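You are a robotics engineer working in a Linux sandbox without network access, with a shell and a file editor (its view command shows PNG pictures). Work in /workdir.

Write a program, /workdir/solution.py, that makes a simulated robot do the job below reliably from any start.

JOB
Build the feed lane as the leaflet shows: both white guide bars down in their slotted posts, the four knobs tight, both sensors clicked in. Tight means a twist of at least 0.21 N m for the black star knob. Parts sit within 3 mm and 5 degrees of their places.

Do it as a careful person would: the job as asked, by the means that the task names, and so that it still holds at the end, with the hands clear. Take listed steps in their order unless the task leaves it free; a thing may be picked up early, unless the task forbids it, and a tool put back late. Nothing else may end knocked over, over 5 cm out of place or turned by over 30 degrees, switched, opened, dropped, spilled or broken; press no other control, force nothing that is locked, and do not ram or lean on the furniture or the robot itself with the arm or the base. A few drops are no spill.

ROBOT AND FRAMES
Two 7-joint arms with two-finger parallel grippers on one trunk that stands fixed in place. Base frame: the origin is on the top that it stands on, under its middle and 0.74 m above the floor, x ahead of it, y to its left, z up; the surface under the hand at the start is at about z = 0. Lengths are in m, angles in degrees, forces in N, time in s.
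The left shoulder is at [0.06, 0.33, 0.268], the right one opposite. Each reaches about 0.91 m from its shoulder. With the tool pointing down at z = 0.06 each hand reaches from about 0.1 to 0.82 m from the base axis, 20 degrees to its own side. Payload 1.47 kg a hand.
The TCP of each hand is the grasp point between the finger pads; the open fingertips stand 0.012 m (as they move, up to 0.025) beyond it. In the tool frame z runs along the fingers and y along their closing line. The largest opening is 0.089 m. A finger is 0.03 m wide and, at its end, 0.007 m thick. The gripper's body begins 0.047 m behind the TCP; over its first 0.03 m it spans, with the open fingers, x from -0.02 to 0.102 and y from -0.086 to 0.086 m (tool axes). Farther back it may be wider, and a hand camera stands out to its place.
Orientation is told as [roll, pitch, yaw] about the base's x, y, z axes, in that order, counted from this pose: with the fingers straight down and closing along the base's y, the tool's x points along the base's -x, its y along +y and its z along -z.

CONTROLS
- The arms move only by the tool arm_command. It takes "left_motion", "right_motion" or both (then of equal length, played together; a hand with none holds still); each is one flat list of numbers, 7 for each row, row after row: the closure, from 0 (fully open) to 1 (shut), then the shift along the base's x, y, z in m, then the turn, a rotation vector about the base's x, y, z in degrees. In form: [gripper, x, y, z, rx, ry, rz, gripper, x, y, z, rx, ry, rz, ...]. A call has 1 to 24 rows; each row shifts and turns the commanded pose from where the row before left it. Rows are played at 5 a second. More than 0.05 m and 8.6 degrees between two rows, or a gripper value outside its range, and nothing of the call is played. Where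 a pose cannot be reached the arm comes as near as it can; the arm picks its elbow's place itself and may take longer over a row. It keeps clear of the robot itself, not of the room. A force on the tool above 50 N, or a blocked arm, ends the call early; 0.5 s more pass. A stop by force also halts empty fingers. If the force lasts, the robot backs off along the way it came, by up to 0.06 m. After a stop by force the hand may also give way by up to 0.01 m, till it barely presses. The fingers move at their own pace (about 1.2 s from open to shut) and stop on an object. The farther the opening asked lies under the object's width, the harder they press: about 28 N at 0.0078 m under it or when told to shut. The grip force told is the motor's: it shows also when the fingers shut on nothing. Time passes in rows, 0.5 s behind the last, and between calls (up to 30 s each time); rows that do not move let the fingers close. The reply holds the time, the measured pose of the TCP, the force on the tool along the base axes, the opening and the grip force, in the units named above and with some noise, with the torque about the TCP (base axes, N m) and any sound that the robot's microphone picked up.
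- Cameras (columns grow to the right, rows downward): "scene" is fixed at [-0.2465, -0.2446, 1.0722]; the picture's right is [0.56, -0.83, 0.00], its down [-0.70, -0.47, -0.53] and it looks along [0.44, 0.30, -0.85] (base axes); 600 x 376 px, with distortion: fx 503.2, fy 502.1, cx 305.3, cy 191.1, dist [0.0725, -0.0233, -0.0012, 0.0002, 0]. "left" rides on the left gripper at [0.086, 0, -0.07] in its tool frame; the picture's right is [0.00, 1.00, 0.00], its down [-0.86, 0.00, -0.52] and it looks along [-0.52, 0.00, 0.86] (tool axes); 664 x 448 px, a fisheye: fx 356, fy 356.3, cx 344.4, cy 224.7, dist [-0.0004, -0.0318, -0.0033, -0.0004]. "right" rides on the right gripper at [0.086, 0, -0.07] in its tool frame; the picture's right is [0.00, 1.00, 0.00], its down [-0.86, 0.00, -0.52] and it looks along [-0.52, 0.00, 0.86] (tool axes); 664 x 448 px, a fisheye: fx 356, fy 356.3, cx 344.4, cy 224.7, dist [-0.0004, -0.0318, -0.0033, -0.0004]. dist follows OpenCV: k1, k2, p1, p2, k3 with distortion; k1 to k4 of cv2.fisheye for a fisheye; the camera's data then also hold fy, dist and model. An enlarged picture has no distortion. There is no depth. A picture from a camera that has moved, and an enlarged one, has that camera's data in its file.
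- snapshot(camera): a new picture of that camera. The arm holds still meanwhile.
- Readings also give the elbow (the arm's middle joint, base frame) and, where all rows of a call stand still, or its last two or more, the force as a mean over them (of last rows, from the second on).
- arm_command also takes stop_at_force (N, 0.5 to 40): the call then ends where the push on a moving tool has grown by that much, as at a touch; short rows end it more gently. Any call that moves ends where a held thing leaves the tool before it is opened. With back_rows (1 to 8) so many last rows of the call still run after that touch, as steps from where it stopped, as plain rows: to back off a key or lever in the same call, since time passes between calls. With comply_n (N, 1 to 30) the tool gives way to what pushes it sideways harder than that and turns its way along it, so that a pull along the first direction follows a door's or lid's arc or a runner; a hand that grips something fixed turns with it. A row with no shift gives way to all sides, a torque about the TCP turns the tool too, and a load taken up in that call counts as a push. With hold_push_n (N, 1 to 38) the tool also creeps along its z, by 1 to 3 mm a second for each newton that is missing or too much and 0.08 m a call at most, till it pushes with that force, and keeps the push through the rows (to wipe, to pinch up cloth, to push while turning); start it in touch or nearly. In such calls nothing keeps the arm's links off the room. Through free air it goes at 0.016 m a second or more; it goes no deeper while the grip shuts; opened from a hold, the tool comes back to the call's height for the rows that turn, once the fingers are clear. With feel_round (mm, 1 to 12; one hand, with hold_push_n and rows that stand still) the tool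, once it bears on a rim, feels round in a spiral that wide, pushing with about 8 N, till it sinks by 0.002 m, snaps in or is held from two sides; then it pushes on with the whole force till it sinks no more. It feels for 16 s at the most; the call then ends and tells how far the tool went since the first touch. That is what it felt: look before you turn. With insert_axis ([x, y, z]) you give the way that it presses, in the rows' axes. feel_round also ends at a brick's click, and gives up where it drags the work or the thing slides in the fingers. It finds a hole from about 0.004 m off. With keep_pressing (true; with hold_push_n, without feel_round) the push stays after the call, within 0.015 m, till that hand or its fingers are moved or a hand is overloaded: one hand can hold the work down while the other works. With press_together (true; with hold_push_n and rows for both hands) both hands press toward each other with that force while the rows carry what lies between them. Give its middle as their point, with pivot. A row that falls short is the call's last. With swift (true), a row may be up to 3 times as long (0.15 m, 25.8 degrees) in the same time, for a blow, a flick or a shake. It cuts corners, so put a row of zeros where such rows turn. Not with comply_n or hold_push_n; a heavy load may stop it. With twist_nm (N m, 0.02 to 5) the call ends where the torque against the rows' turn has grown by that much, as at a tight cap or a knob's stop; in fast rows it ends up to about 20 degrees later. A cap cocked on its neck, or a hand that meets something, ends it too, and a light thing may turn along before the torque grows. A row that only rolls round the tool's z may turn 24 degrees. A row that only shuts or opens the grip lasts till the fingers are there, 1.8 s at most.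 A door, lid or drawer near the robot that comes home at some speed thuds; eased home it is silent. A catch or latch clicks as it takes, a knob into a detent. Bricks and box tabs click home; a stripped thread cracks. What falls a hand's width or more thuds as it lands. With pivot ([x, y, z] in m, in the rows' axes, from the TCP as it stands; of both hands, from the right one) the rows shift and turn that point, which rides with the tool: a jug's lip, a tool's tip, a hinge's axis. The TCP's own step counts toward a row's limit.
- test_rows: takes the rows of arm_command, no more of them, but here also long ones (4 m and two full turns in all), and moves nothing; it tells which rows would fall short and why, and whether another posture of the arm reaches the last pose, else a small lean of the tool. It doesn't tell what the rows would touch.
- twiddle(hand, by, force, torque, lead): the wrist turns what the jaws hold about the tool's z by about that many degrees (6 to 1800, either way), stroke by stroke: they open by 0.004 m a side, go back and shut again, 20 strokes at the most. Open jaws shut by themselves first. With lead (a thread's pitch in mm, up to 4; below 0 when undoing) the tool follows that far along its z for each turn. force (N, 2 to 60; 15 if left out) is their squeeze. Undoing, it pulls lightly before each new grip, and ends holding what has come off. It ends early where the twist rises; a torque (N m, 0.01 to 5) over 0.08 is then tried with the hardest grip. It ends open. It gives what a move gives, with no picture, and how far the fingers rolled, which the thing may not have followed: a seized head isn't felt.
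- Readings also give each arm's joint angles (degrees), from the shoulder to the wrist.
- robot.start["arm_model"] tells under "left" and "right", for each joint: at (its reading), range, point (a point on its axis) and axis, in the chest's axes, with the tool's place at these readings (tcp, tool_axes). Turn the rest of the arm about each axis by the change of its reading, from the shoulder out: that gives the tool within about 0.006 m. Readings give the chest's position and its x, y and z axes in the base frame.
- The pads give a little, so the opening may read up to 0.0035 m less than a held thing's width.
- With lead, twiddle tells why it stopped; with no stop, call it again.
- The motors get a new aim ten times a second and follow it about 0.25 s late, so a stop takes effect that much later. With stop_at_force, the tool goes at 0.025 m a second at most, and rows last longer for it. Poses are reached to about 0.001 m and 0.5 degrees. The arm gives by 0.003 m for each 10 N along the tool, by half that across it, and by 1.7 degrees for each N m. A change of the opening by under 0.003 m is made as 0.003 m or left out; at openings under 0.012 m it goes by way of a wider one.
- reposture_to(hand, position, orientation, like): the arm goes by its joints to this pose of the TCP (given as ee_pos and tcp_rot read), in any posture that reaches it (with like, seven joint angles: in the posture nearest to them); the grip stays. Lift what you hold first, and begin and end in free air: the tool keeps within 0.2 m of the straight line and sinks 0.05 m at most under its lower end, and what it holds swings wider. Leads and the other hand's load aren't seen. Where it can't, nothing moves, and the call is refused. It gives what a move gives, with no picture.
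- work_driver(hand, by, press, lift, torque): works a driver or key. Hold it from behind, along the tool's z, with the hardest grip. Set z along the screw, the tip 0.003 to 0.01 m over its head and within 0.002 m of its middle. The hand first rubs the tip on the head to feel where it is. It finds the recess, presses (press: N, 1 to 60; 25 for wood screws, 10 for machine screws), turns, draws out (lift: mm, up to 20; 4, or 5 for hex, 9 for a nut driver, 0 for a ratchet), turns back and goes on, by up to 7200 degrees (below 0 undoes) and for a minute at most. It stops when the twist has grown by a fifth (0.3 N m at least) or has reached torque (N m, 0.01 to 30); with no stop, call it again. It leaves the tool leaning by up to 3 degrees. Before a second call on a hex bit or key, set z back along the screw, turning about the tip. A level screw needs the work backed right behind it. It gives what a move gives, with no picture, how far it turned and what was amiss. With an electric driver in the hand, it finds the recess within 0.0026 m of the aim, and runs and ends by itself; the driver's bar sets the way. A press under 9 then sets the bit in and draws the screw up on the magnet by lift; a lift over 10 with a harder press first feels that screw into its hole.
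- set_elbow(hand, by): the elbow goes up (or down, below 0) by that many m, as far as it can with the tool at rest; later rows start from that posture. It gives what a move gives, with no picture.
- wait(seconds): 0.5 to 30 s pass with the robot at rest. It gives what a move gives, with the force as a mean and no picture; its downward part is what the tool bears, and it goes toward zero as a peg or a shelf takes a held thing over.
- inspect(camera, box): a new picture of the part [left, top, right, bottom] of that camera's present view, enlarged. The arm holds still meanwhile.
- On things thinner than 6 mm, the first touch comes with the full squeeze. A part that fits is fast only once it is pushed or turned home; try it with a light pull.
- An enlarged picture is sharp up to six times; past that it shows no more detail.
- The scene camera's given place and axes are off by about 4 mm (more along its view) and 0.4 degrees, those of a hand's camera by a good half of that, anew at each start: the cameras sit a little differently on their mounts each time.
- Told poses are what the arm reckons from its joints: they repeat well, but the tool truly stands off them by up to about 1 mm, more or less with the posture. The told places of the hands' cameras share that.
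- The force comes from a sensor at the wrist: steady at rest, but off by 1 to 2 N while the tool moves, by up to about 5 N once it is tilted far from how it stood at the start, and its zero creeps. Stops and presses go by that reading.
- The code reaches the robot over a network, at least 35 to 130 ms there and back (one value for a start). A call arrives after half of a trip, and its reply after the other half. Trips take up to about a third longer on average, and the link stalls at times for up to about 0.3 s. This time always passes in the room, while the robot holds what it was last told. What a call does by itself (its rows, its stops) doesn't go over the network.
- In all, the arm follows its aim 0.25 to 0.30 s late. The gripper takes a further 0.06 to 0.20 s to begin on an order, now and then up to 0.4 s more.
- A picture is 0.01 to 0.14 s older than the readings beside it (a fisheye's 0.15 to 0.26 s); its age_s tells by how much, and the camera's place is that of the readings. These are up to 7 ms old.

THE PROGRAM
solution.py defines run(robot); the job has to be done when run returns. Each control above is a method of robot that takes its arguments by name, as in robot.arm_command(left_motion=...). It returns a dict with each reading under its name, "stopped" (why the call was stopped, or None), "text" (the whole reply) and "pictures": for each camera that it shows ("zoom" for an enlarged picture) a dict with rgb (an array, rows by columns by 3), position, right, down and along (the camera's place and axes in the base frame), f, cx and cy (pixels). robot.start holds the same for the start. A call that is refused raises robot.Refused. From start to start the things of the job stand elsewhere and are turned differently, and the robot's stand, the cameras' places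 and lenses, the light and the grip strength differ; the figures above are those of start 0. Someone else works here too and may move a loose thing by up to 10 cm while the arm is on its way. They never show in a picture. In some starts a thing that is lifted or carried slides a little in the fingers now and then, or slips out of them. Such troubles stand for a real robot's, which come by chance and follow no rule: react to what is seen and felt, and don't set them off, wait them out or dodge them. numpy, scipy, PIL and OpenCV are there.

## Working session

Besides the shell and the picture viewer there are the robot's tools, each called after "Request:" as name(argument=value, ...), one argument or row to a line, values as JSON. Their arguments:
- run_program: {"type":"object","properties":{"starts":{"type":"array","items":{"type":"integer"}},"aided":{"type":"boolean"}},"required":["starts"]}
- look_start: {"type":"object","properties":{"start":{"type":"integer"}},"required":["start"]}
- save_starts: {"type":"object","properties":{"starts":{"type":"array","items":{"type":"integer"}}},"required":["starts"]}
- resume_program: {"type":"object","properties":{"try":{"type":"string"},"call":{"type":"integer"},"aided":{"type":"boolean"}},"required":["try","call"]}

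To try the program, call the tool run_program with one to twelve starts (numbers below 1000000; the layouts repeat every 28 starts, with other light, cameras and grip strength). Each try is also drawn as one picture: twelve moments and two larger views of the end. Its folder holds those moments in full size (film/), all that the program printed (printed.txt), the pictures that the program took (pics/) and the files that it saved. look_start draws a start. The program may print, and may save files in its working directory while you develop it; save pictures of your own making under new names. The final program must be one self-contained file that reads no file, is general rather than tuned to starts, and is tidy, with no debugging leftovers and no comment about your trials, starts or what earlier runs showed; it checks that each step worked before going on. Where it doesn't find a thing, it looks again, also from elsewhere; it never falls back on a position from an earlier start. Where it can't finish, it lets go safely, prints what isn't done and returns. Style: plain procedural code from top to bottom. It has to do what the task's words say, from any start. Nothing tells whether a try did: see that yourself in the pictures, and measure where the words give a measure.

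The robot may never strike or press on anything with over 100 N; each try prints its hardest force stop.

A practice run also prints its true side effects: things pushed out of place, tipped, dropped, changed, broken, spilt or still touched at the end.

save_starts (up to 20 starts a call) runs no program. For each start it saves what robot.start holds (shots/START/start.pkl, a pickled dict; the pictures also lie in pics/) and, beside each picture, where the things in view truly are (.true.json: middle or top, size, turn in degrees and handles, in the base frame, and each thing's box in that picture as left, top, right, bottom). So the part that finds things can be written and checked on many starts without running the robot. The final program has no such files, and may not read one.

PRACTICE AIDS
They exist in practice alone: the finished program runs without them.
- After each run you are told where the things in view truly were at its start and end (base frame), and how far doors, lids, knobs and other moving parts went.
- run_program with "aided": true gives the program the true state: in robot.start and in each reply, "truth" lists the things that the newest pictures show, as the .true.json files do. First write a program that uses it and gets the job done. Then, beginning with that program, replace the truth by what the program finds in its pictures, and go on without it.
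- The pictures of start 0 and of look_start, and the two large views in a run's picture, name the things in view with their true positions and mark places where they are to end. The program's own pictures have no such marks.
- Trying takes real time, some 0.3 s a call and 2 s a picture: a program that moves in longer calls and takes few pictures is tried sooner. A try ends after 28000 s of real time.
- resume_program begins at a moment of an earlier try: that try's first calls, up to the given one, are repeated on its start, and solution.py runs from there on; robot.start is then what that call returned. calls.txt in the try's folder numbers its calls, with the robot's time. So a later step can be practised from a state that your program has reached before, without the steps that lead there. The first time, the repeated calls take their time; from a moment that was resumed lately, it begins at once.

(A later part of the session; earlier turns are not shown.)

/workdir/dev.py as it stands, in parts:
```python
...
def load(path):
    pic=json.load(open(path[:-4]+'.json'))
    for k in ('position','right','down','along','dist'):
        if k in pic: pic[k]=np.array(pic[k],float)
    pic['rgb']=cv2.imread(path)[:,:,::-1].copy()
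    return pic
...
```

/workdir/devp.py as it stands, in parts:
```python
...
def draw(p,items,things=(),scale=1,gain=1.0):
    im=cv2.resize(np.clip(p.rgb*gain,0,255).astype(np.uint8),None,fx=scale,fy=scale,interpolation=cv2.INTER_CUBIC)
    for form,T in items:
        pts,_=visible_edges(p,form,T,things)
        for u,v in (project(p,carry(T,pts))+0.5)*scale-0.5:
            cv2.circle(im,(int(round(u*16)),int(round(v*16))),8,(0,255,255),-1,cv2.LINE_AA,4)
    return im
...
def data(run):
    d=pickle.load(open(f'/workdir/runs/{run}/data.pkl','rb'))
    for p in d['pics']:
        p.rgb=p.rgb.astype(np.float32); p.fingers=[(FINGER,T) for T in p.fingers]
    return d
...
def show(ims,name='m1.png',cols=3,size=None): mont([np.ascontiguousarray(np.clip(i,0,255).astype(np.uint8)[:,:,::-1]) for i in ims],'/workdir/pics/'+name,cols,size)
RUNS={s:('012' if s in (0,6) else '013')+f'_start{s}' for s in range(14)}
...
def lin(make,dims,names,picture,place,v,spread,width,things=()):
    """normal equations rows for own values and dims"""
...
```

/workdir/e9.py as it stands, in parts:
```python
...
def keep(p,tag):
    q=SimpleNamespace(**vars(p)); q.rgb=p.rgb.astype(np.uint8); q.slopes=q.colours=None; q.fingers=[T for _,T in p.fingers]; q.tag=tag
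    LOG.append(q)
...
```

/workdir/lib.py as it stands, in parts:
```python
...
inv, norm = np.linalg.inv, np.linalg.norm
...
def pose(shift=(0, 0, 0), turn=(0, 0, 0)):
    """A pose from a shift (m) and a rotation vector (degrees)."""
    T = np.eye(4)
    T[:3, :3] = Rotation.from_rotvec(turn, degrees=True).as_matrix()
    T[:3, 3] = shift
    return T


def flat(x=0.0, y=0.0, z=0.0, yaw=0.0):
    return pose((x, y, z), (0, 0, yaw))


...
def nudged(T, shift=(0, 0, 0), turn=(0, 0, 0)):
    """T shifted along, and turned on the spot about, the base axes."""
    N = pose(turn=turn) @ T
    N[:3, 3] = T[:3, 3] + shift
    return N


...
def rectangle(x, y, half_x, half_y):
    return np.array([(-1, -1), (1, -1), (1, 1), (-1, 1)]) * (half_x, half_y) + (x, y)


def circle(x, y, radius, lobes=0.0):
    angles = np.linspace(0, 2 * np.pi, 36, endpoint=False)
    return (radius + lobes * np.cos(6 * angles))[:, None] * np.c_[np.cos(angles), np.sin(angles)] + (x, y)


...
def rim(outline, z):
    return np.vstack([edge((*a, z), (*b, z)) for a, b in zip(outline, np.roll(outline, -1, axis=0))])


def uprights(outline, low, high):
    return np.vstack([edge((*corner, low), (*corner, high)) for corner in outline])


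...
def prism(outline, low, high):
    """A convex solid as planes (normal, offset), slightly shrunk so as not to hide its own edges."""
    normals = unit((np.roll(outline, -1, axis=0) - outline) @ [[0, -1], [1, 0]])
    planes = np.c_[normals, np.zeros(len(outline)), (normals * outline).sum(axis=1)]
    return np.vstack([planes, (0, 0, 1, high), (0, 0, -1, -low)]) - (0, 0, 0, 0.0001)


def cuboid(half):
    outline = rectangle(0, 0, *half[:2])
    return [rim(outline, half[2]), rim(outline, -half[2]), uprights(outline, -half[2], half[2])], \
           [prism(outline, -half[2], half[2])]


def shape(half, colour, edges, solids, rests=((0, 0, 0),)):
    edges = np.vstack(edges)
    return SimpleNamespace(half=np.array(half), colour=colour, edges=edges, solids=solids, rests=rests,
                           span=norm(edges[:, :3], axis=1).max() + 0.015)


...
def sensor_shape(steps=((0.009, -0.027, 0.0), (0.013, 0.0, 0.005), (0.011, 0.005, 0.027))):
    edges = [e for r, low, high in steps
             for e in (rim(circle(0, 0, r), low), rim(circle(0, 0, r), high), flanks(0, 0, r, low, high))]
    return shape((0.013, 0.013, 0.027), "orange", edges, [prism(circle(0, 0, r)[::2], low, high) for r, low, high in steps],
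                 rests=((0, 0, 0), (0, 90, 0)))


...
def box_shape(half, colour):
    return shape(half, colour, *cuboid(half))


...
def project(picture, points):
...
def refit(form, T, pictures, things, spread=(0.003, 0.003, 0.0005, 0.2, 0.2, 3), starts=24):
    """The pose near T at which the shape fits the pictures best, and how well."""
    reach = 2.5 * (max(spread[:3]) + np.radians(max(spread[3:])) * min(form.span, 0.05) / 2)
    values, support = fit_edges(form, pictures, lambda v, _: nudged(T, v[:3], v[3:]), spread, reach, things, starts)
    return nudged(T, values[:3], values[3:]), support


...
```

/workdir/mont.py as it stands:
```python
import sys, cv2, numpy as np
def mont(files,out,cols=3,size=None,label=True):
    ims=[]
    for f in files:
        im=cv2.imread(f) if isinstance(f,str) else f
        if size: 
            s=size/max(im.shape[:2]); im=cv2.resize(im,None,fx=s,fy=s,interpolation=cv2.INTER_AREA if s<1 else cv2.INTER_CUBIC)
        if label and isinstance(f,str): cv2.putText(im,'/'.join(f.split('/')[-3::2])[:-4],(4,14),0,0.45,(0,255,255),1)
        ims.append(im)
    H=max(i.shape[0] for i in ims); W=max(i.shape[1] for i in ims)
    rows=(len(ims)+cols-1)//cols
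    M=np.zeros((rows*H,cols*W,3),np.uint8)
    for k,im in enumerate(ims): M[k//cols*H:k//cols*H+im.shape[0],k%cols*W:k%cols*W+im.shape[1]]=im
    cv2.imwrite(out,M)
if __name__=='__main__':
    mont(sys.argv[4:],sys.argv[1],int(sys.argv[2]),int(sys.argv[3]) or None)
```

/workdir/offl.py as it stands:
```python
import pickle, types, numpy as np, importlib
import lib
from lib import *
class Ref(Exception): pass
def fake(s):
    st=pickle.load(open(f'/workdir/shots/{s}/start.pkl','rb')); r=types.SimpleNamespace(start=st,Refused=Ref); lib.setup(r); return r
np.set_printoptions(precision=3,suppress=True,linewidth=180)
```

View /workdir/pics/m1.png

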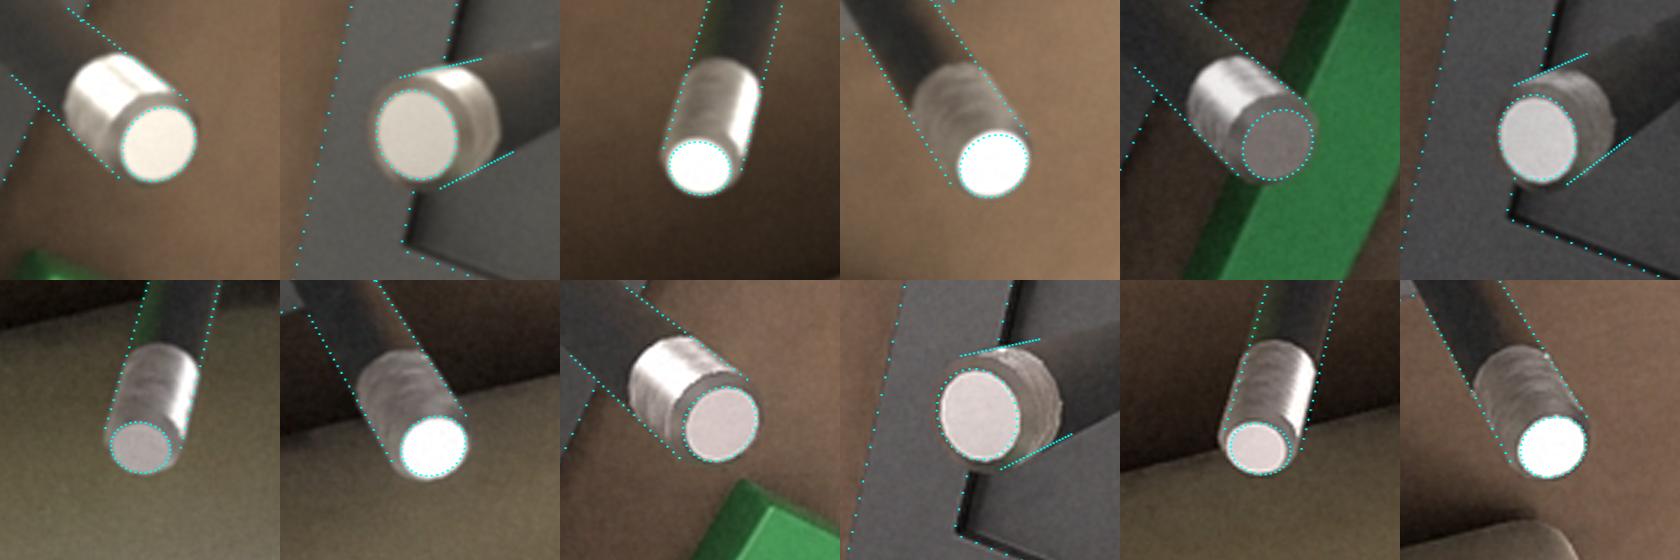

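```bash
cd /workdir; cat >> devp.py <<'E'
def caldata(s):
    d=data(RUNS[s]); v=pickle.load(open('/workdir/plate_fit.pkl','rb'))[1][s]
    d['raw_plate']=d['plate']; d['plate']=nudged(d['plate'],(v[0],v[1],0),(0,0,v[2]))
    for p in d['pics']:
        m=v[3:9] if p.hand=='left' else v[9:]; p.raw=p.pose; p.pose=p.pose@pose(m[:3],m[3:])
    return d
def tpose(t):
    T=flat(*t['centre'],t['yaw'])
    if t['tilt']>45: T=T@pose(turn=(0,t['tilt'],0))
    return T
E
python3 -c "
from devp import *
ims={}
for s in range(1,14):
    if s in (6,8,9): continue
    for p in data(RUNS[s])['pics']:
        if p.tag.startswith('zoom'): ims.setdefault(p.tag,[]).append(p.rgb.astype(np.uint8))
print({k:len(v) for k,v in ims.items()})
show([i*1.3 for i in ims['zoom knob'][:12]]+ims['zoom sensor'][:12],'m1.png',6,320)
show(ims['zoom post'][:12]+ims['zoom block'][:6]+ims['zoom bar'][:3]+ims['zoom bridge'][:3],'m2.png',6,320)
"
```

```text
{'zoom sensor': 18, 'zoom post': 46, 'zoom bridge': 10, 'zoom knob': 20, 'zoom bar': 10, 'zoom block': 13}
```

View /workdir/pics/m1.png

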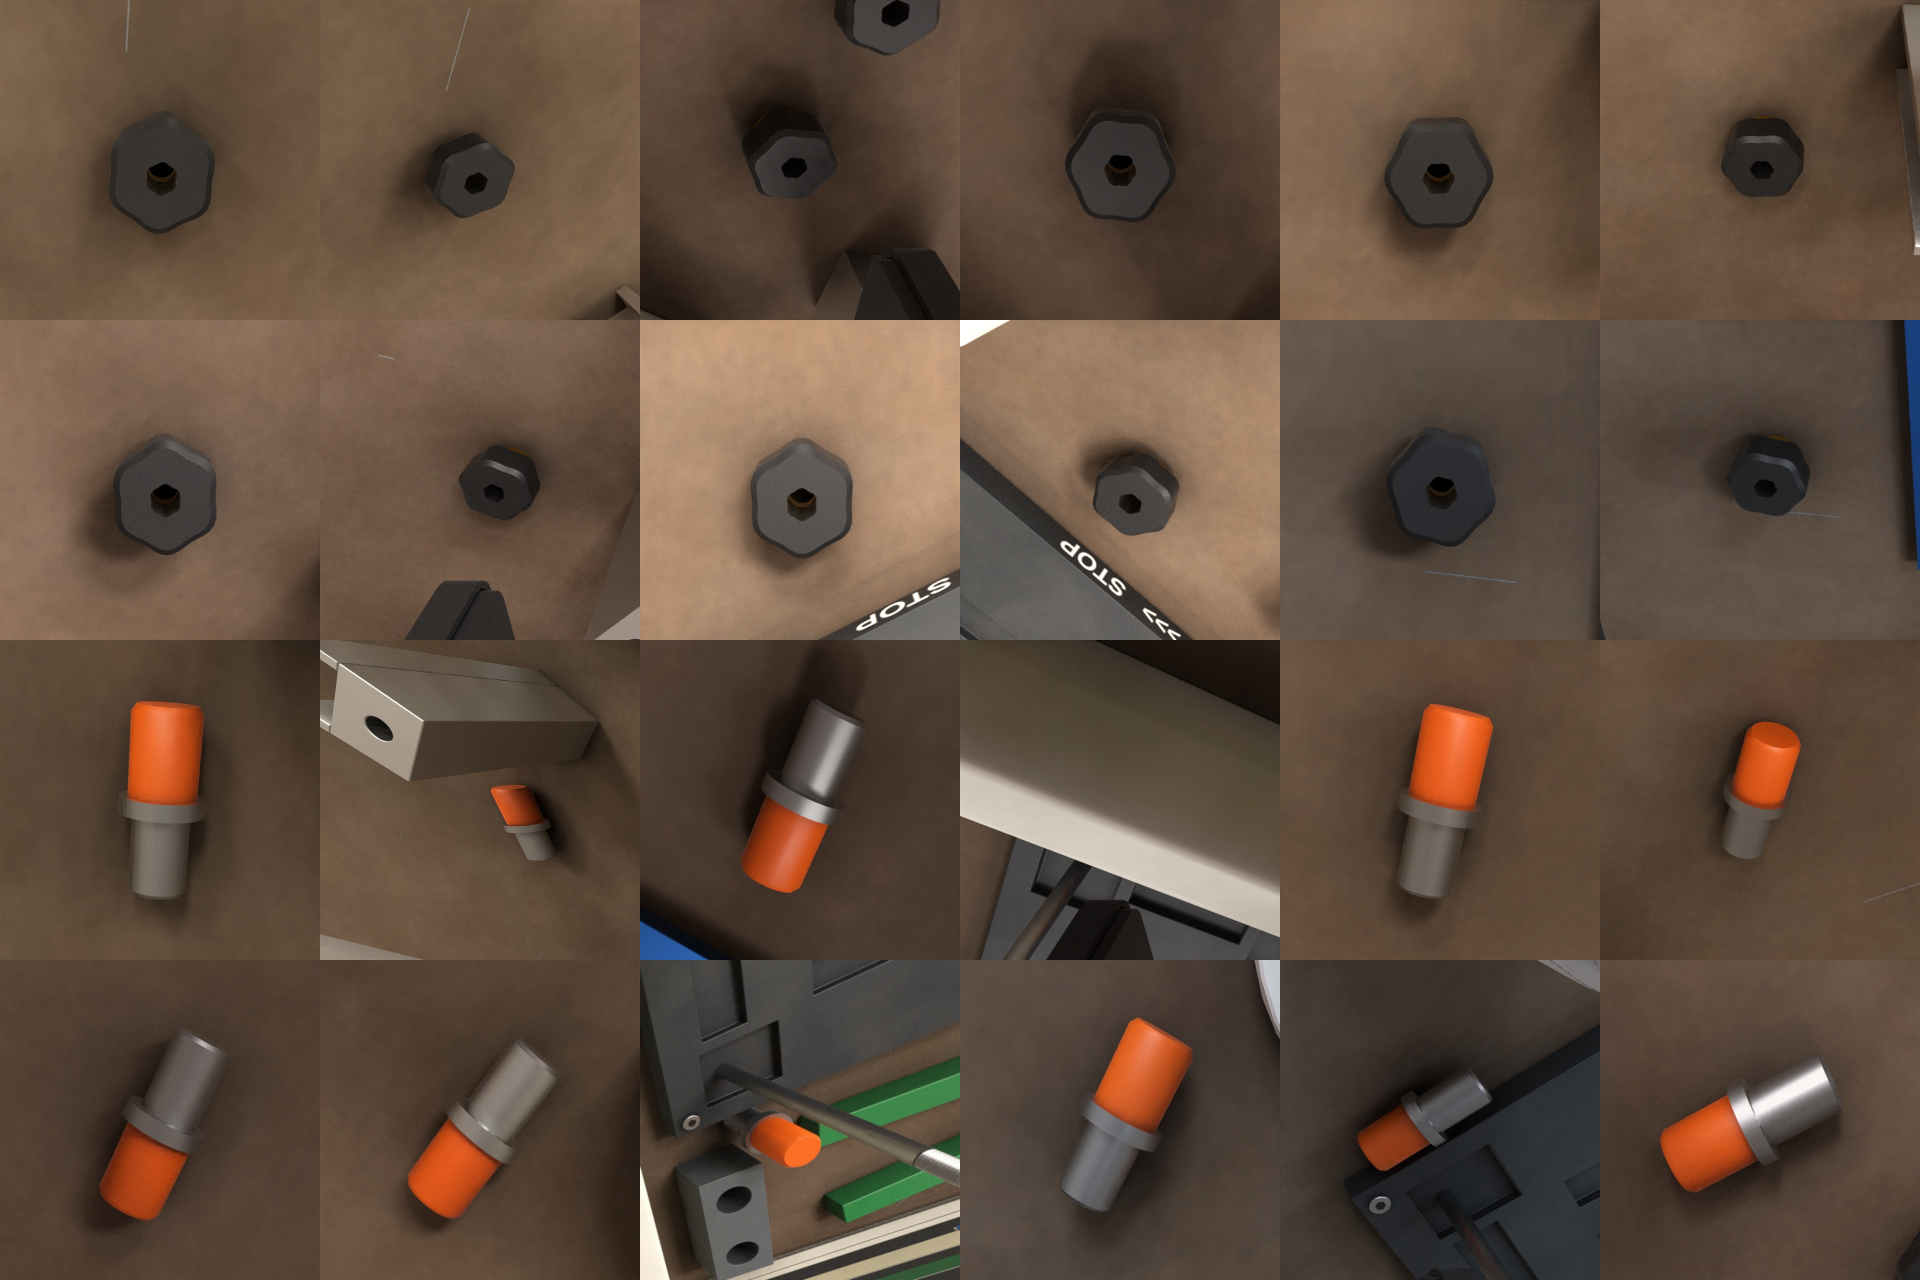

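View /workdir/pics/m2.png

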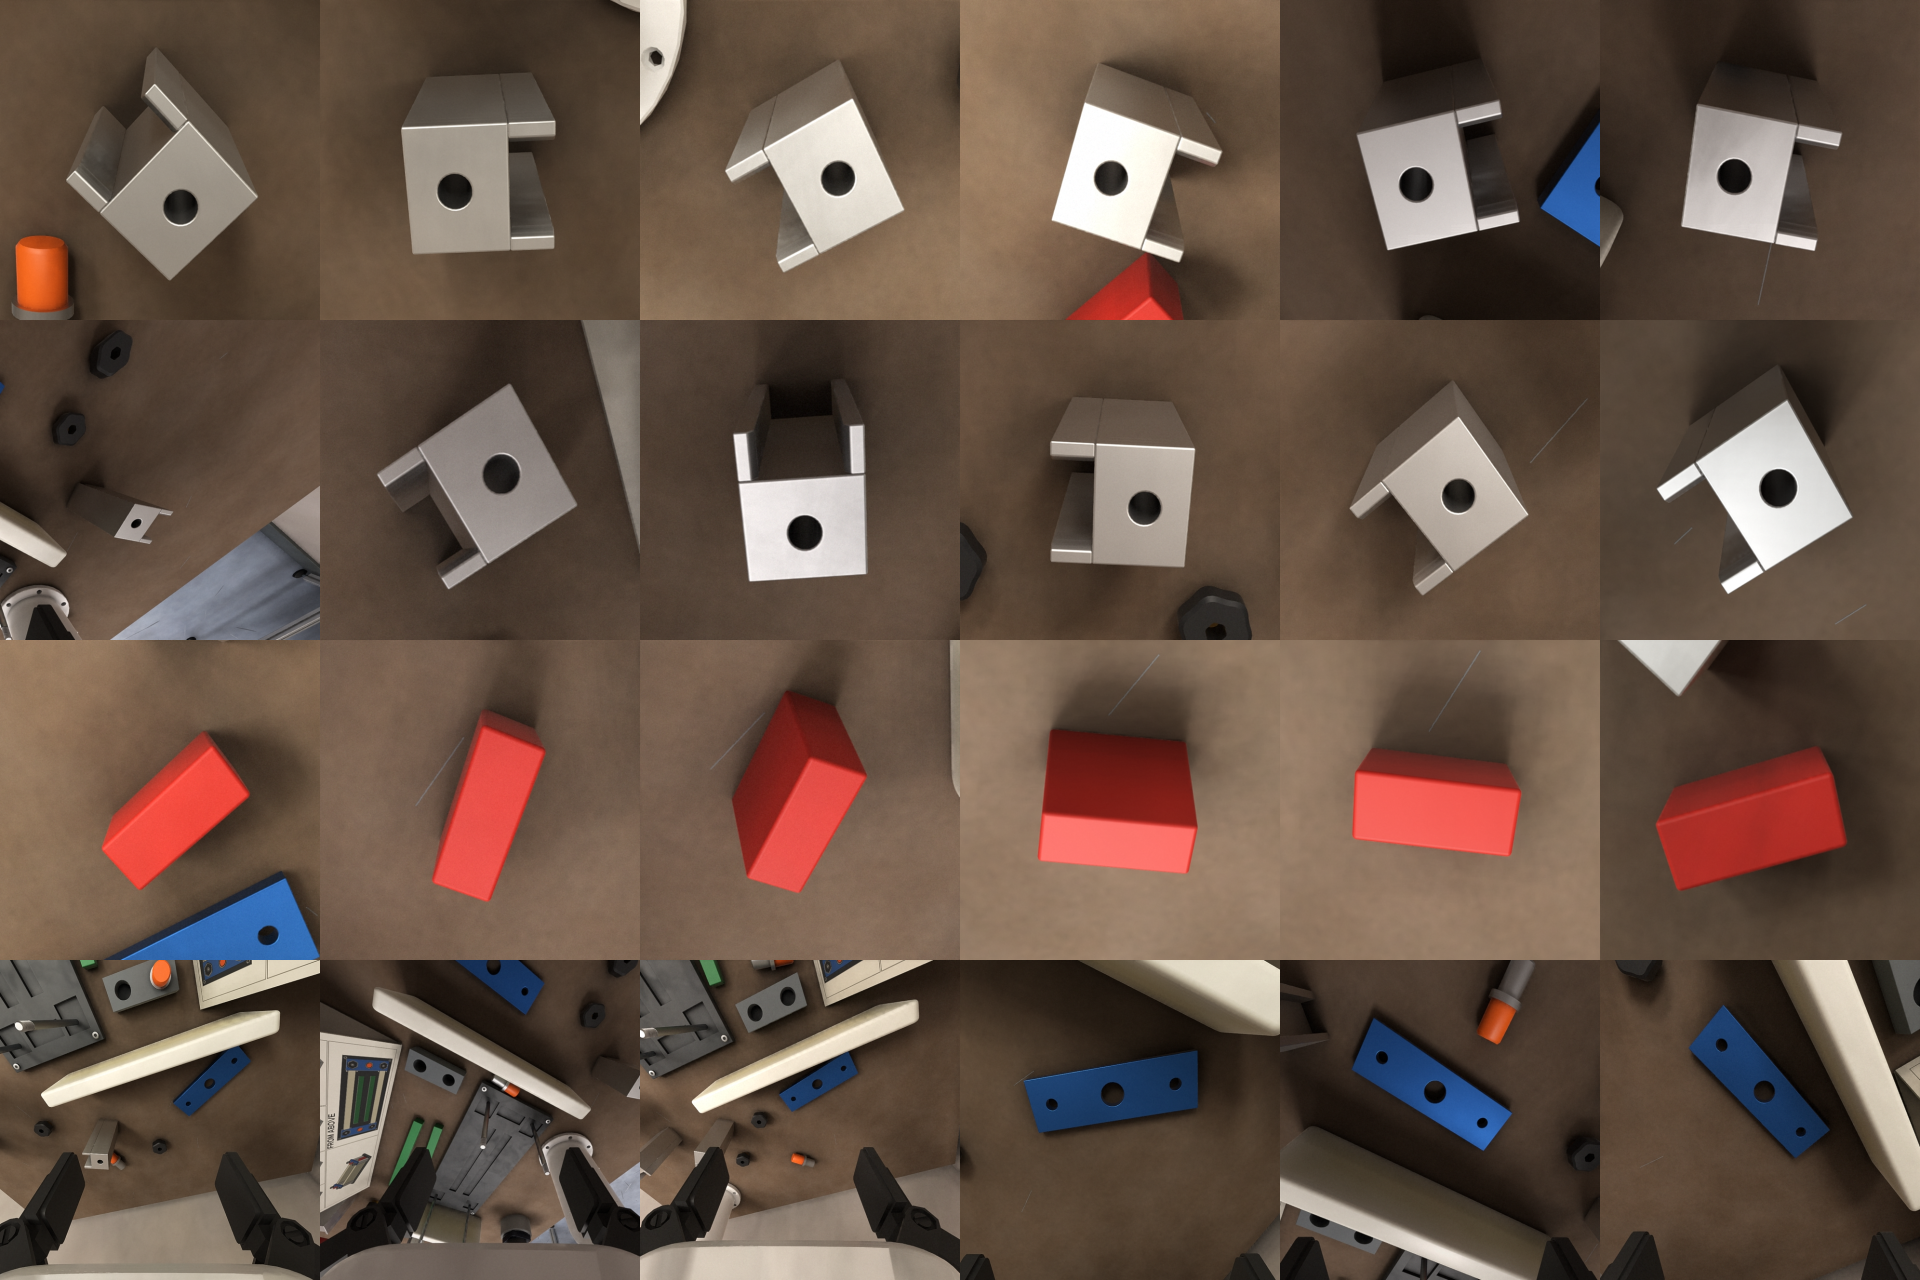

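```bash
cd /workdir; cat > t5.py <<'E'
from devp import *
import functools
fake(0)
D={s:caldata(s) for s in RUNS if s not in (0,6,8)}
def post(d):
    o=np.array([(-d['a'],-d['w']),(d['b'],-d['w']),(d['b'],-d['side']),(d['back'],-d['side']),(d['back'],d['side']),(d['b'],d['side']),(d['b'],d['w']),(-d['a'],d['w'])])
    h=0.0525; edges=[rim(x,z) for x in (o,circle(d['hole'],0,d['r'])) for z in (-h,h)]
    walls=[rectangle((d['back']-d['a'])/2,0,(d['back']+d['a'])/2,d['w'])]+[rectangle((d['b']-d['a'])/2,s*(d['w']+d['side'])/2,(d['a']+d['b'])/2,(d['w']-d['side'])/2) for s in (-1,1)]
    return shape((.02,.017,h),'light',edges+[uprights(o,-h,h)],[prism(x,-h,h) for x in walls])
K={'post':(post,dict(a=.02,b=.02,w=.017,side=.0128,back=.008,hole=-.007,r=.0048),['b','w','side','back','hole','r']),
 'knob':(lambda d:shape((.016,.0145,.012),'dark',[rim(circle(0,0,d['r1'],d['lobes']),d['top']),rim(circle(0,0,d['r'],d['lobes']),d['ch']),rim(circle(0,0,d['r'],d['lobes']),d['low']),rim(circle(0,0,d['hex'])[::6],d['top'])],[prism(circle(0,0,d['r']+d['lobes']-.0002)[::6],d['low'],d['ch']),prism(circle(0,0,d['r1']+d['lobes']-.0002)[::6],d['low'],d['top'])]),dict(r1=.0138,r=.015,lobes=.001,top=.012,ch=.0108,low=0.0,hex=.0048),['r1','r','lobes','ch','low','hex']),
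 'sensor':(lambda d:sensor_shape(((d['r0'],d['z0'],d['z1']),(d['r1'],d['z1'],d['z2']),(d['r2'],d['z2'],d['z3']))),dict(r0=.009,r1=.013,r2=.011,z0=-.0262,z1=-.003,z2=.002,z3=.0262),['r0','r1','r2','z0','z1','z2']),
 'bridge':(lambda d:shape((.022,.07,.006),'blue',cuboid((d['w'],d['l'],.006))[0]+[rim(o,.006) for o in (circle(0,-d['hx'],d['r']),circle(0,d['hx'],d['r']),circle(0,0,d['R']))],cuboid((d['w'],d['l'],.006))[1]),dict(w=.022,l=.07,hx=.052,r=.0048,R=.0093),['w','l','hx','r','R']),
 'block':(lambda d:box_shape((d['w'],d['l'],d['h']),'red'),dict(w=.011,l=.027,h=.0275),['w','l','h']),
 'bar':(lambda d:box_shape((d['l'],d['w'],d['h']),'light'),dict(w=.011,l=.15,h=.0495),['w','l','h'])}
ims=[]
for kind,(mk0,dims,names) in K.items():
    mk=functools.lru_cache(100)(lambda t: mk0(dict(t))); make=lambda d: mk(tuple(d.items()))
    items=[]; sp=np.array([.001,.001,.0005,.3,.3,2]) if kind!='sensor' else np.array([.001,.001,.001,3,3,3])
    for s,d in D.items():
        for t in d['truth']:
            if not t['name'].endswith(kind): continue
            pics=[p for p in d['pics'] if p.tag=='zoom '+kind and (np.abs(project(p,t['centre'])-332)<120).all()]
            if not pics: continue
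            c=np.array(t['centre'])
            cands=[flat(*c,t['yaw']+k)@(pose(turn=(0,90,0)) if t['tilt']>45 else np.eye(4)) for k in {'post':(0,90,180,270),'sensor':range(0,360,20),'knob':(0,30)}.get(kind,(0,))]
            res=[refit(make(dims),T,pics,[],sp*([1]*5+[3 if kind=='sensor' else 1])) for T in cands]; k=int(np.argmax([r[1] for r in res])); T,sup=res[k]
            items.append([T,pics,np.zeros(6),c,k,sup])
    print(kind,len(items),[i[4] for i in items],np.round([i[5] for i in items],2))
    for width in (.0005,.0004,.0003,.0002,.00015,.00015):
        S=np.eye(len(names)); r=np.zeros(len(names)); keep=[]
        for T,pics,v,*_ in items:
            L=[x for x in (lin(make,dims,names,p,lambda v,_:nudged(T,v[:3],v[3:]),v,sp,width) for p in pics) if x]
            if not L: keep.append(None); continue
            H=sum(x[0] for x in L); g=sum(x[1] for x in L); A=H[:6,:6]+np.eye(6); B=H[:6,6:]; ga=g[:6]-v/sp
            S+=H[6:,6:]-B.T@inv(A)@B; r+=g[6:]-B.T@inv(A)@ga; keep.append((A,B,ga))
        dd=np.linalg.solve(S,r)
        for it,k in zip(items,keep):
            if k: it[2]=it[2]+sp*np.linalg.solve(k[0],k[2]-k[1]@dd)
        for nm,x in zip(names,dd): dims[nm]+=x/1000
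    print({k:round(float(v)*1000,2) for k,v in dims.items()})
    E=np.array([nudged(T,v[:3],v[3:])[:3,3]-c for T,_,v,c,*_ in items])*1000; print(' err mean',E.mean(0),'std',E.std(0))
    for T,pics,v,*_ in items[:2]: ims.append(draw(pics[-1],[(make(dims),nudged(T,v[:3],v[3:]))],gain=1.3))
show(ims,'m1.png',4,500)
E
time python3 t5.py
```

```text
post 42 [2, 2, 2, 2, 2, 2, 2, 2, 2, 2, 2, 2, 2, 2, 2, 2, 2, 2, 2, 2, 2, 2, 2, 2, 2, 2, 2, 2, 2, 2, 2, 2, 2, 2, 2, 2, 2, 2, 2, 2, 2, 2] [0.52 0.48 0.64 0.46 0.33 0.59 0.47 0.4  0.41 0.36 0.62 0.59 0.41 0.42 0.57 0.6  0.55 0.49 0.51 0.6  0.39 0.58 0.62 0.58 0.5  0.45 0.41 0.34 0.44 0.59 0.43 0.56 0.49 0.49 0.48
 0.4  0.45 0.63 0.39 0.44 0.57 0.54]
{'a': 20.0, 'b': 19.86, 'w': 16.9, 'side': 12.01, 'back': 7.5, 'hole': -7.11, 'r': 4.78}
 err mean [-0.089  0.062 -0.843] std [1.221 0.982 0.36 ]
knob 13 [0, 0, 0, 0, 0, 0, 0, 0, 0, 0, 0, 0, 0] [0.19 0.26 0.23 0.22 0.22 0.21 0.34 0.25 0.22 0.26 0.19 0.25 0.17]
{'r1': 13.85, 'r': 15.69, 'lobes': 0.82, 'top': 12.0, 'ch': 9.8, 'low': 1.49, 'hex': 4.96}
 err mean [-0.024  0.172  0.219] std [1.007 0.907 0.403]
sensor 15 [1, 2, 1, 17, 0, 1, 15, 0, 3, 0, 0, 1, 0, 1, 17] [0.35 0.02 0.43 0.32 0.4  0.38 0.33 0.41 0.4  0.41 0.38 0.37 0.38 0.48 0.39]
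{'r0': 9.02, 'r1': 13.05, 'r2': 10.52, 'z0': -26.16, 'z1': -3.32, 'z2': 1.77, 'z3': 26.2}
 err mean [-0.086  0.166 -0.322] std [1.199 0.971 0.483]
bridge 11 [0, 0, 0, 0, 0, 0, 0, 0, 0, 0, 0] [0.66 0.62 0.71 0.63 0.8  0.81 0.74 0.65 0.85 0.67 0.64]
{'w': 21.92, 'l': 69.96, 'hx': 52.04, 'r': 4.8, 'R': 9.6}
 err mean [-0.194  0.318 -0.448] std [1.129 1.163 0.182]
block 10 [0, 0, 0, 0, 0, 0, 0, 0, 0, 0] [0.45 0.38 0.45 0.45 0.49 0.49 0.46 0.52 0.47 0.41]
{'w': 10.7, 'l': 26.79, 'h': 27.63}
 err mean [-0.215 -0.245 -0.891] std [1.283 0.994 0.263]
bar 1 [0] [0.64]
{'w': 10.8, 'l': 147.81, 'h': 49.28}
 err mean [ 0.626 -0.806 -0.702] std [0. 0. 0.]
real	0m13.733s
user	0m12.165s
sys	0m1.912s
```

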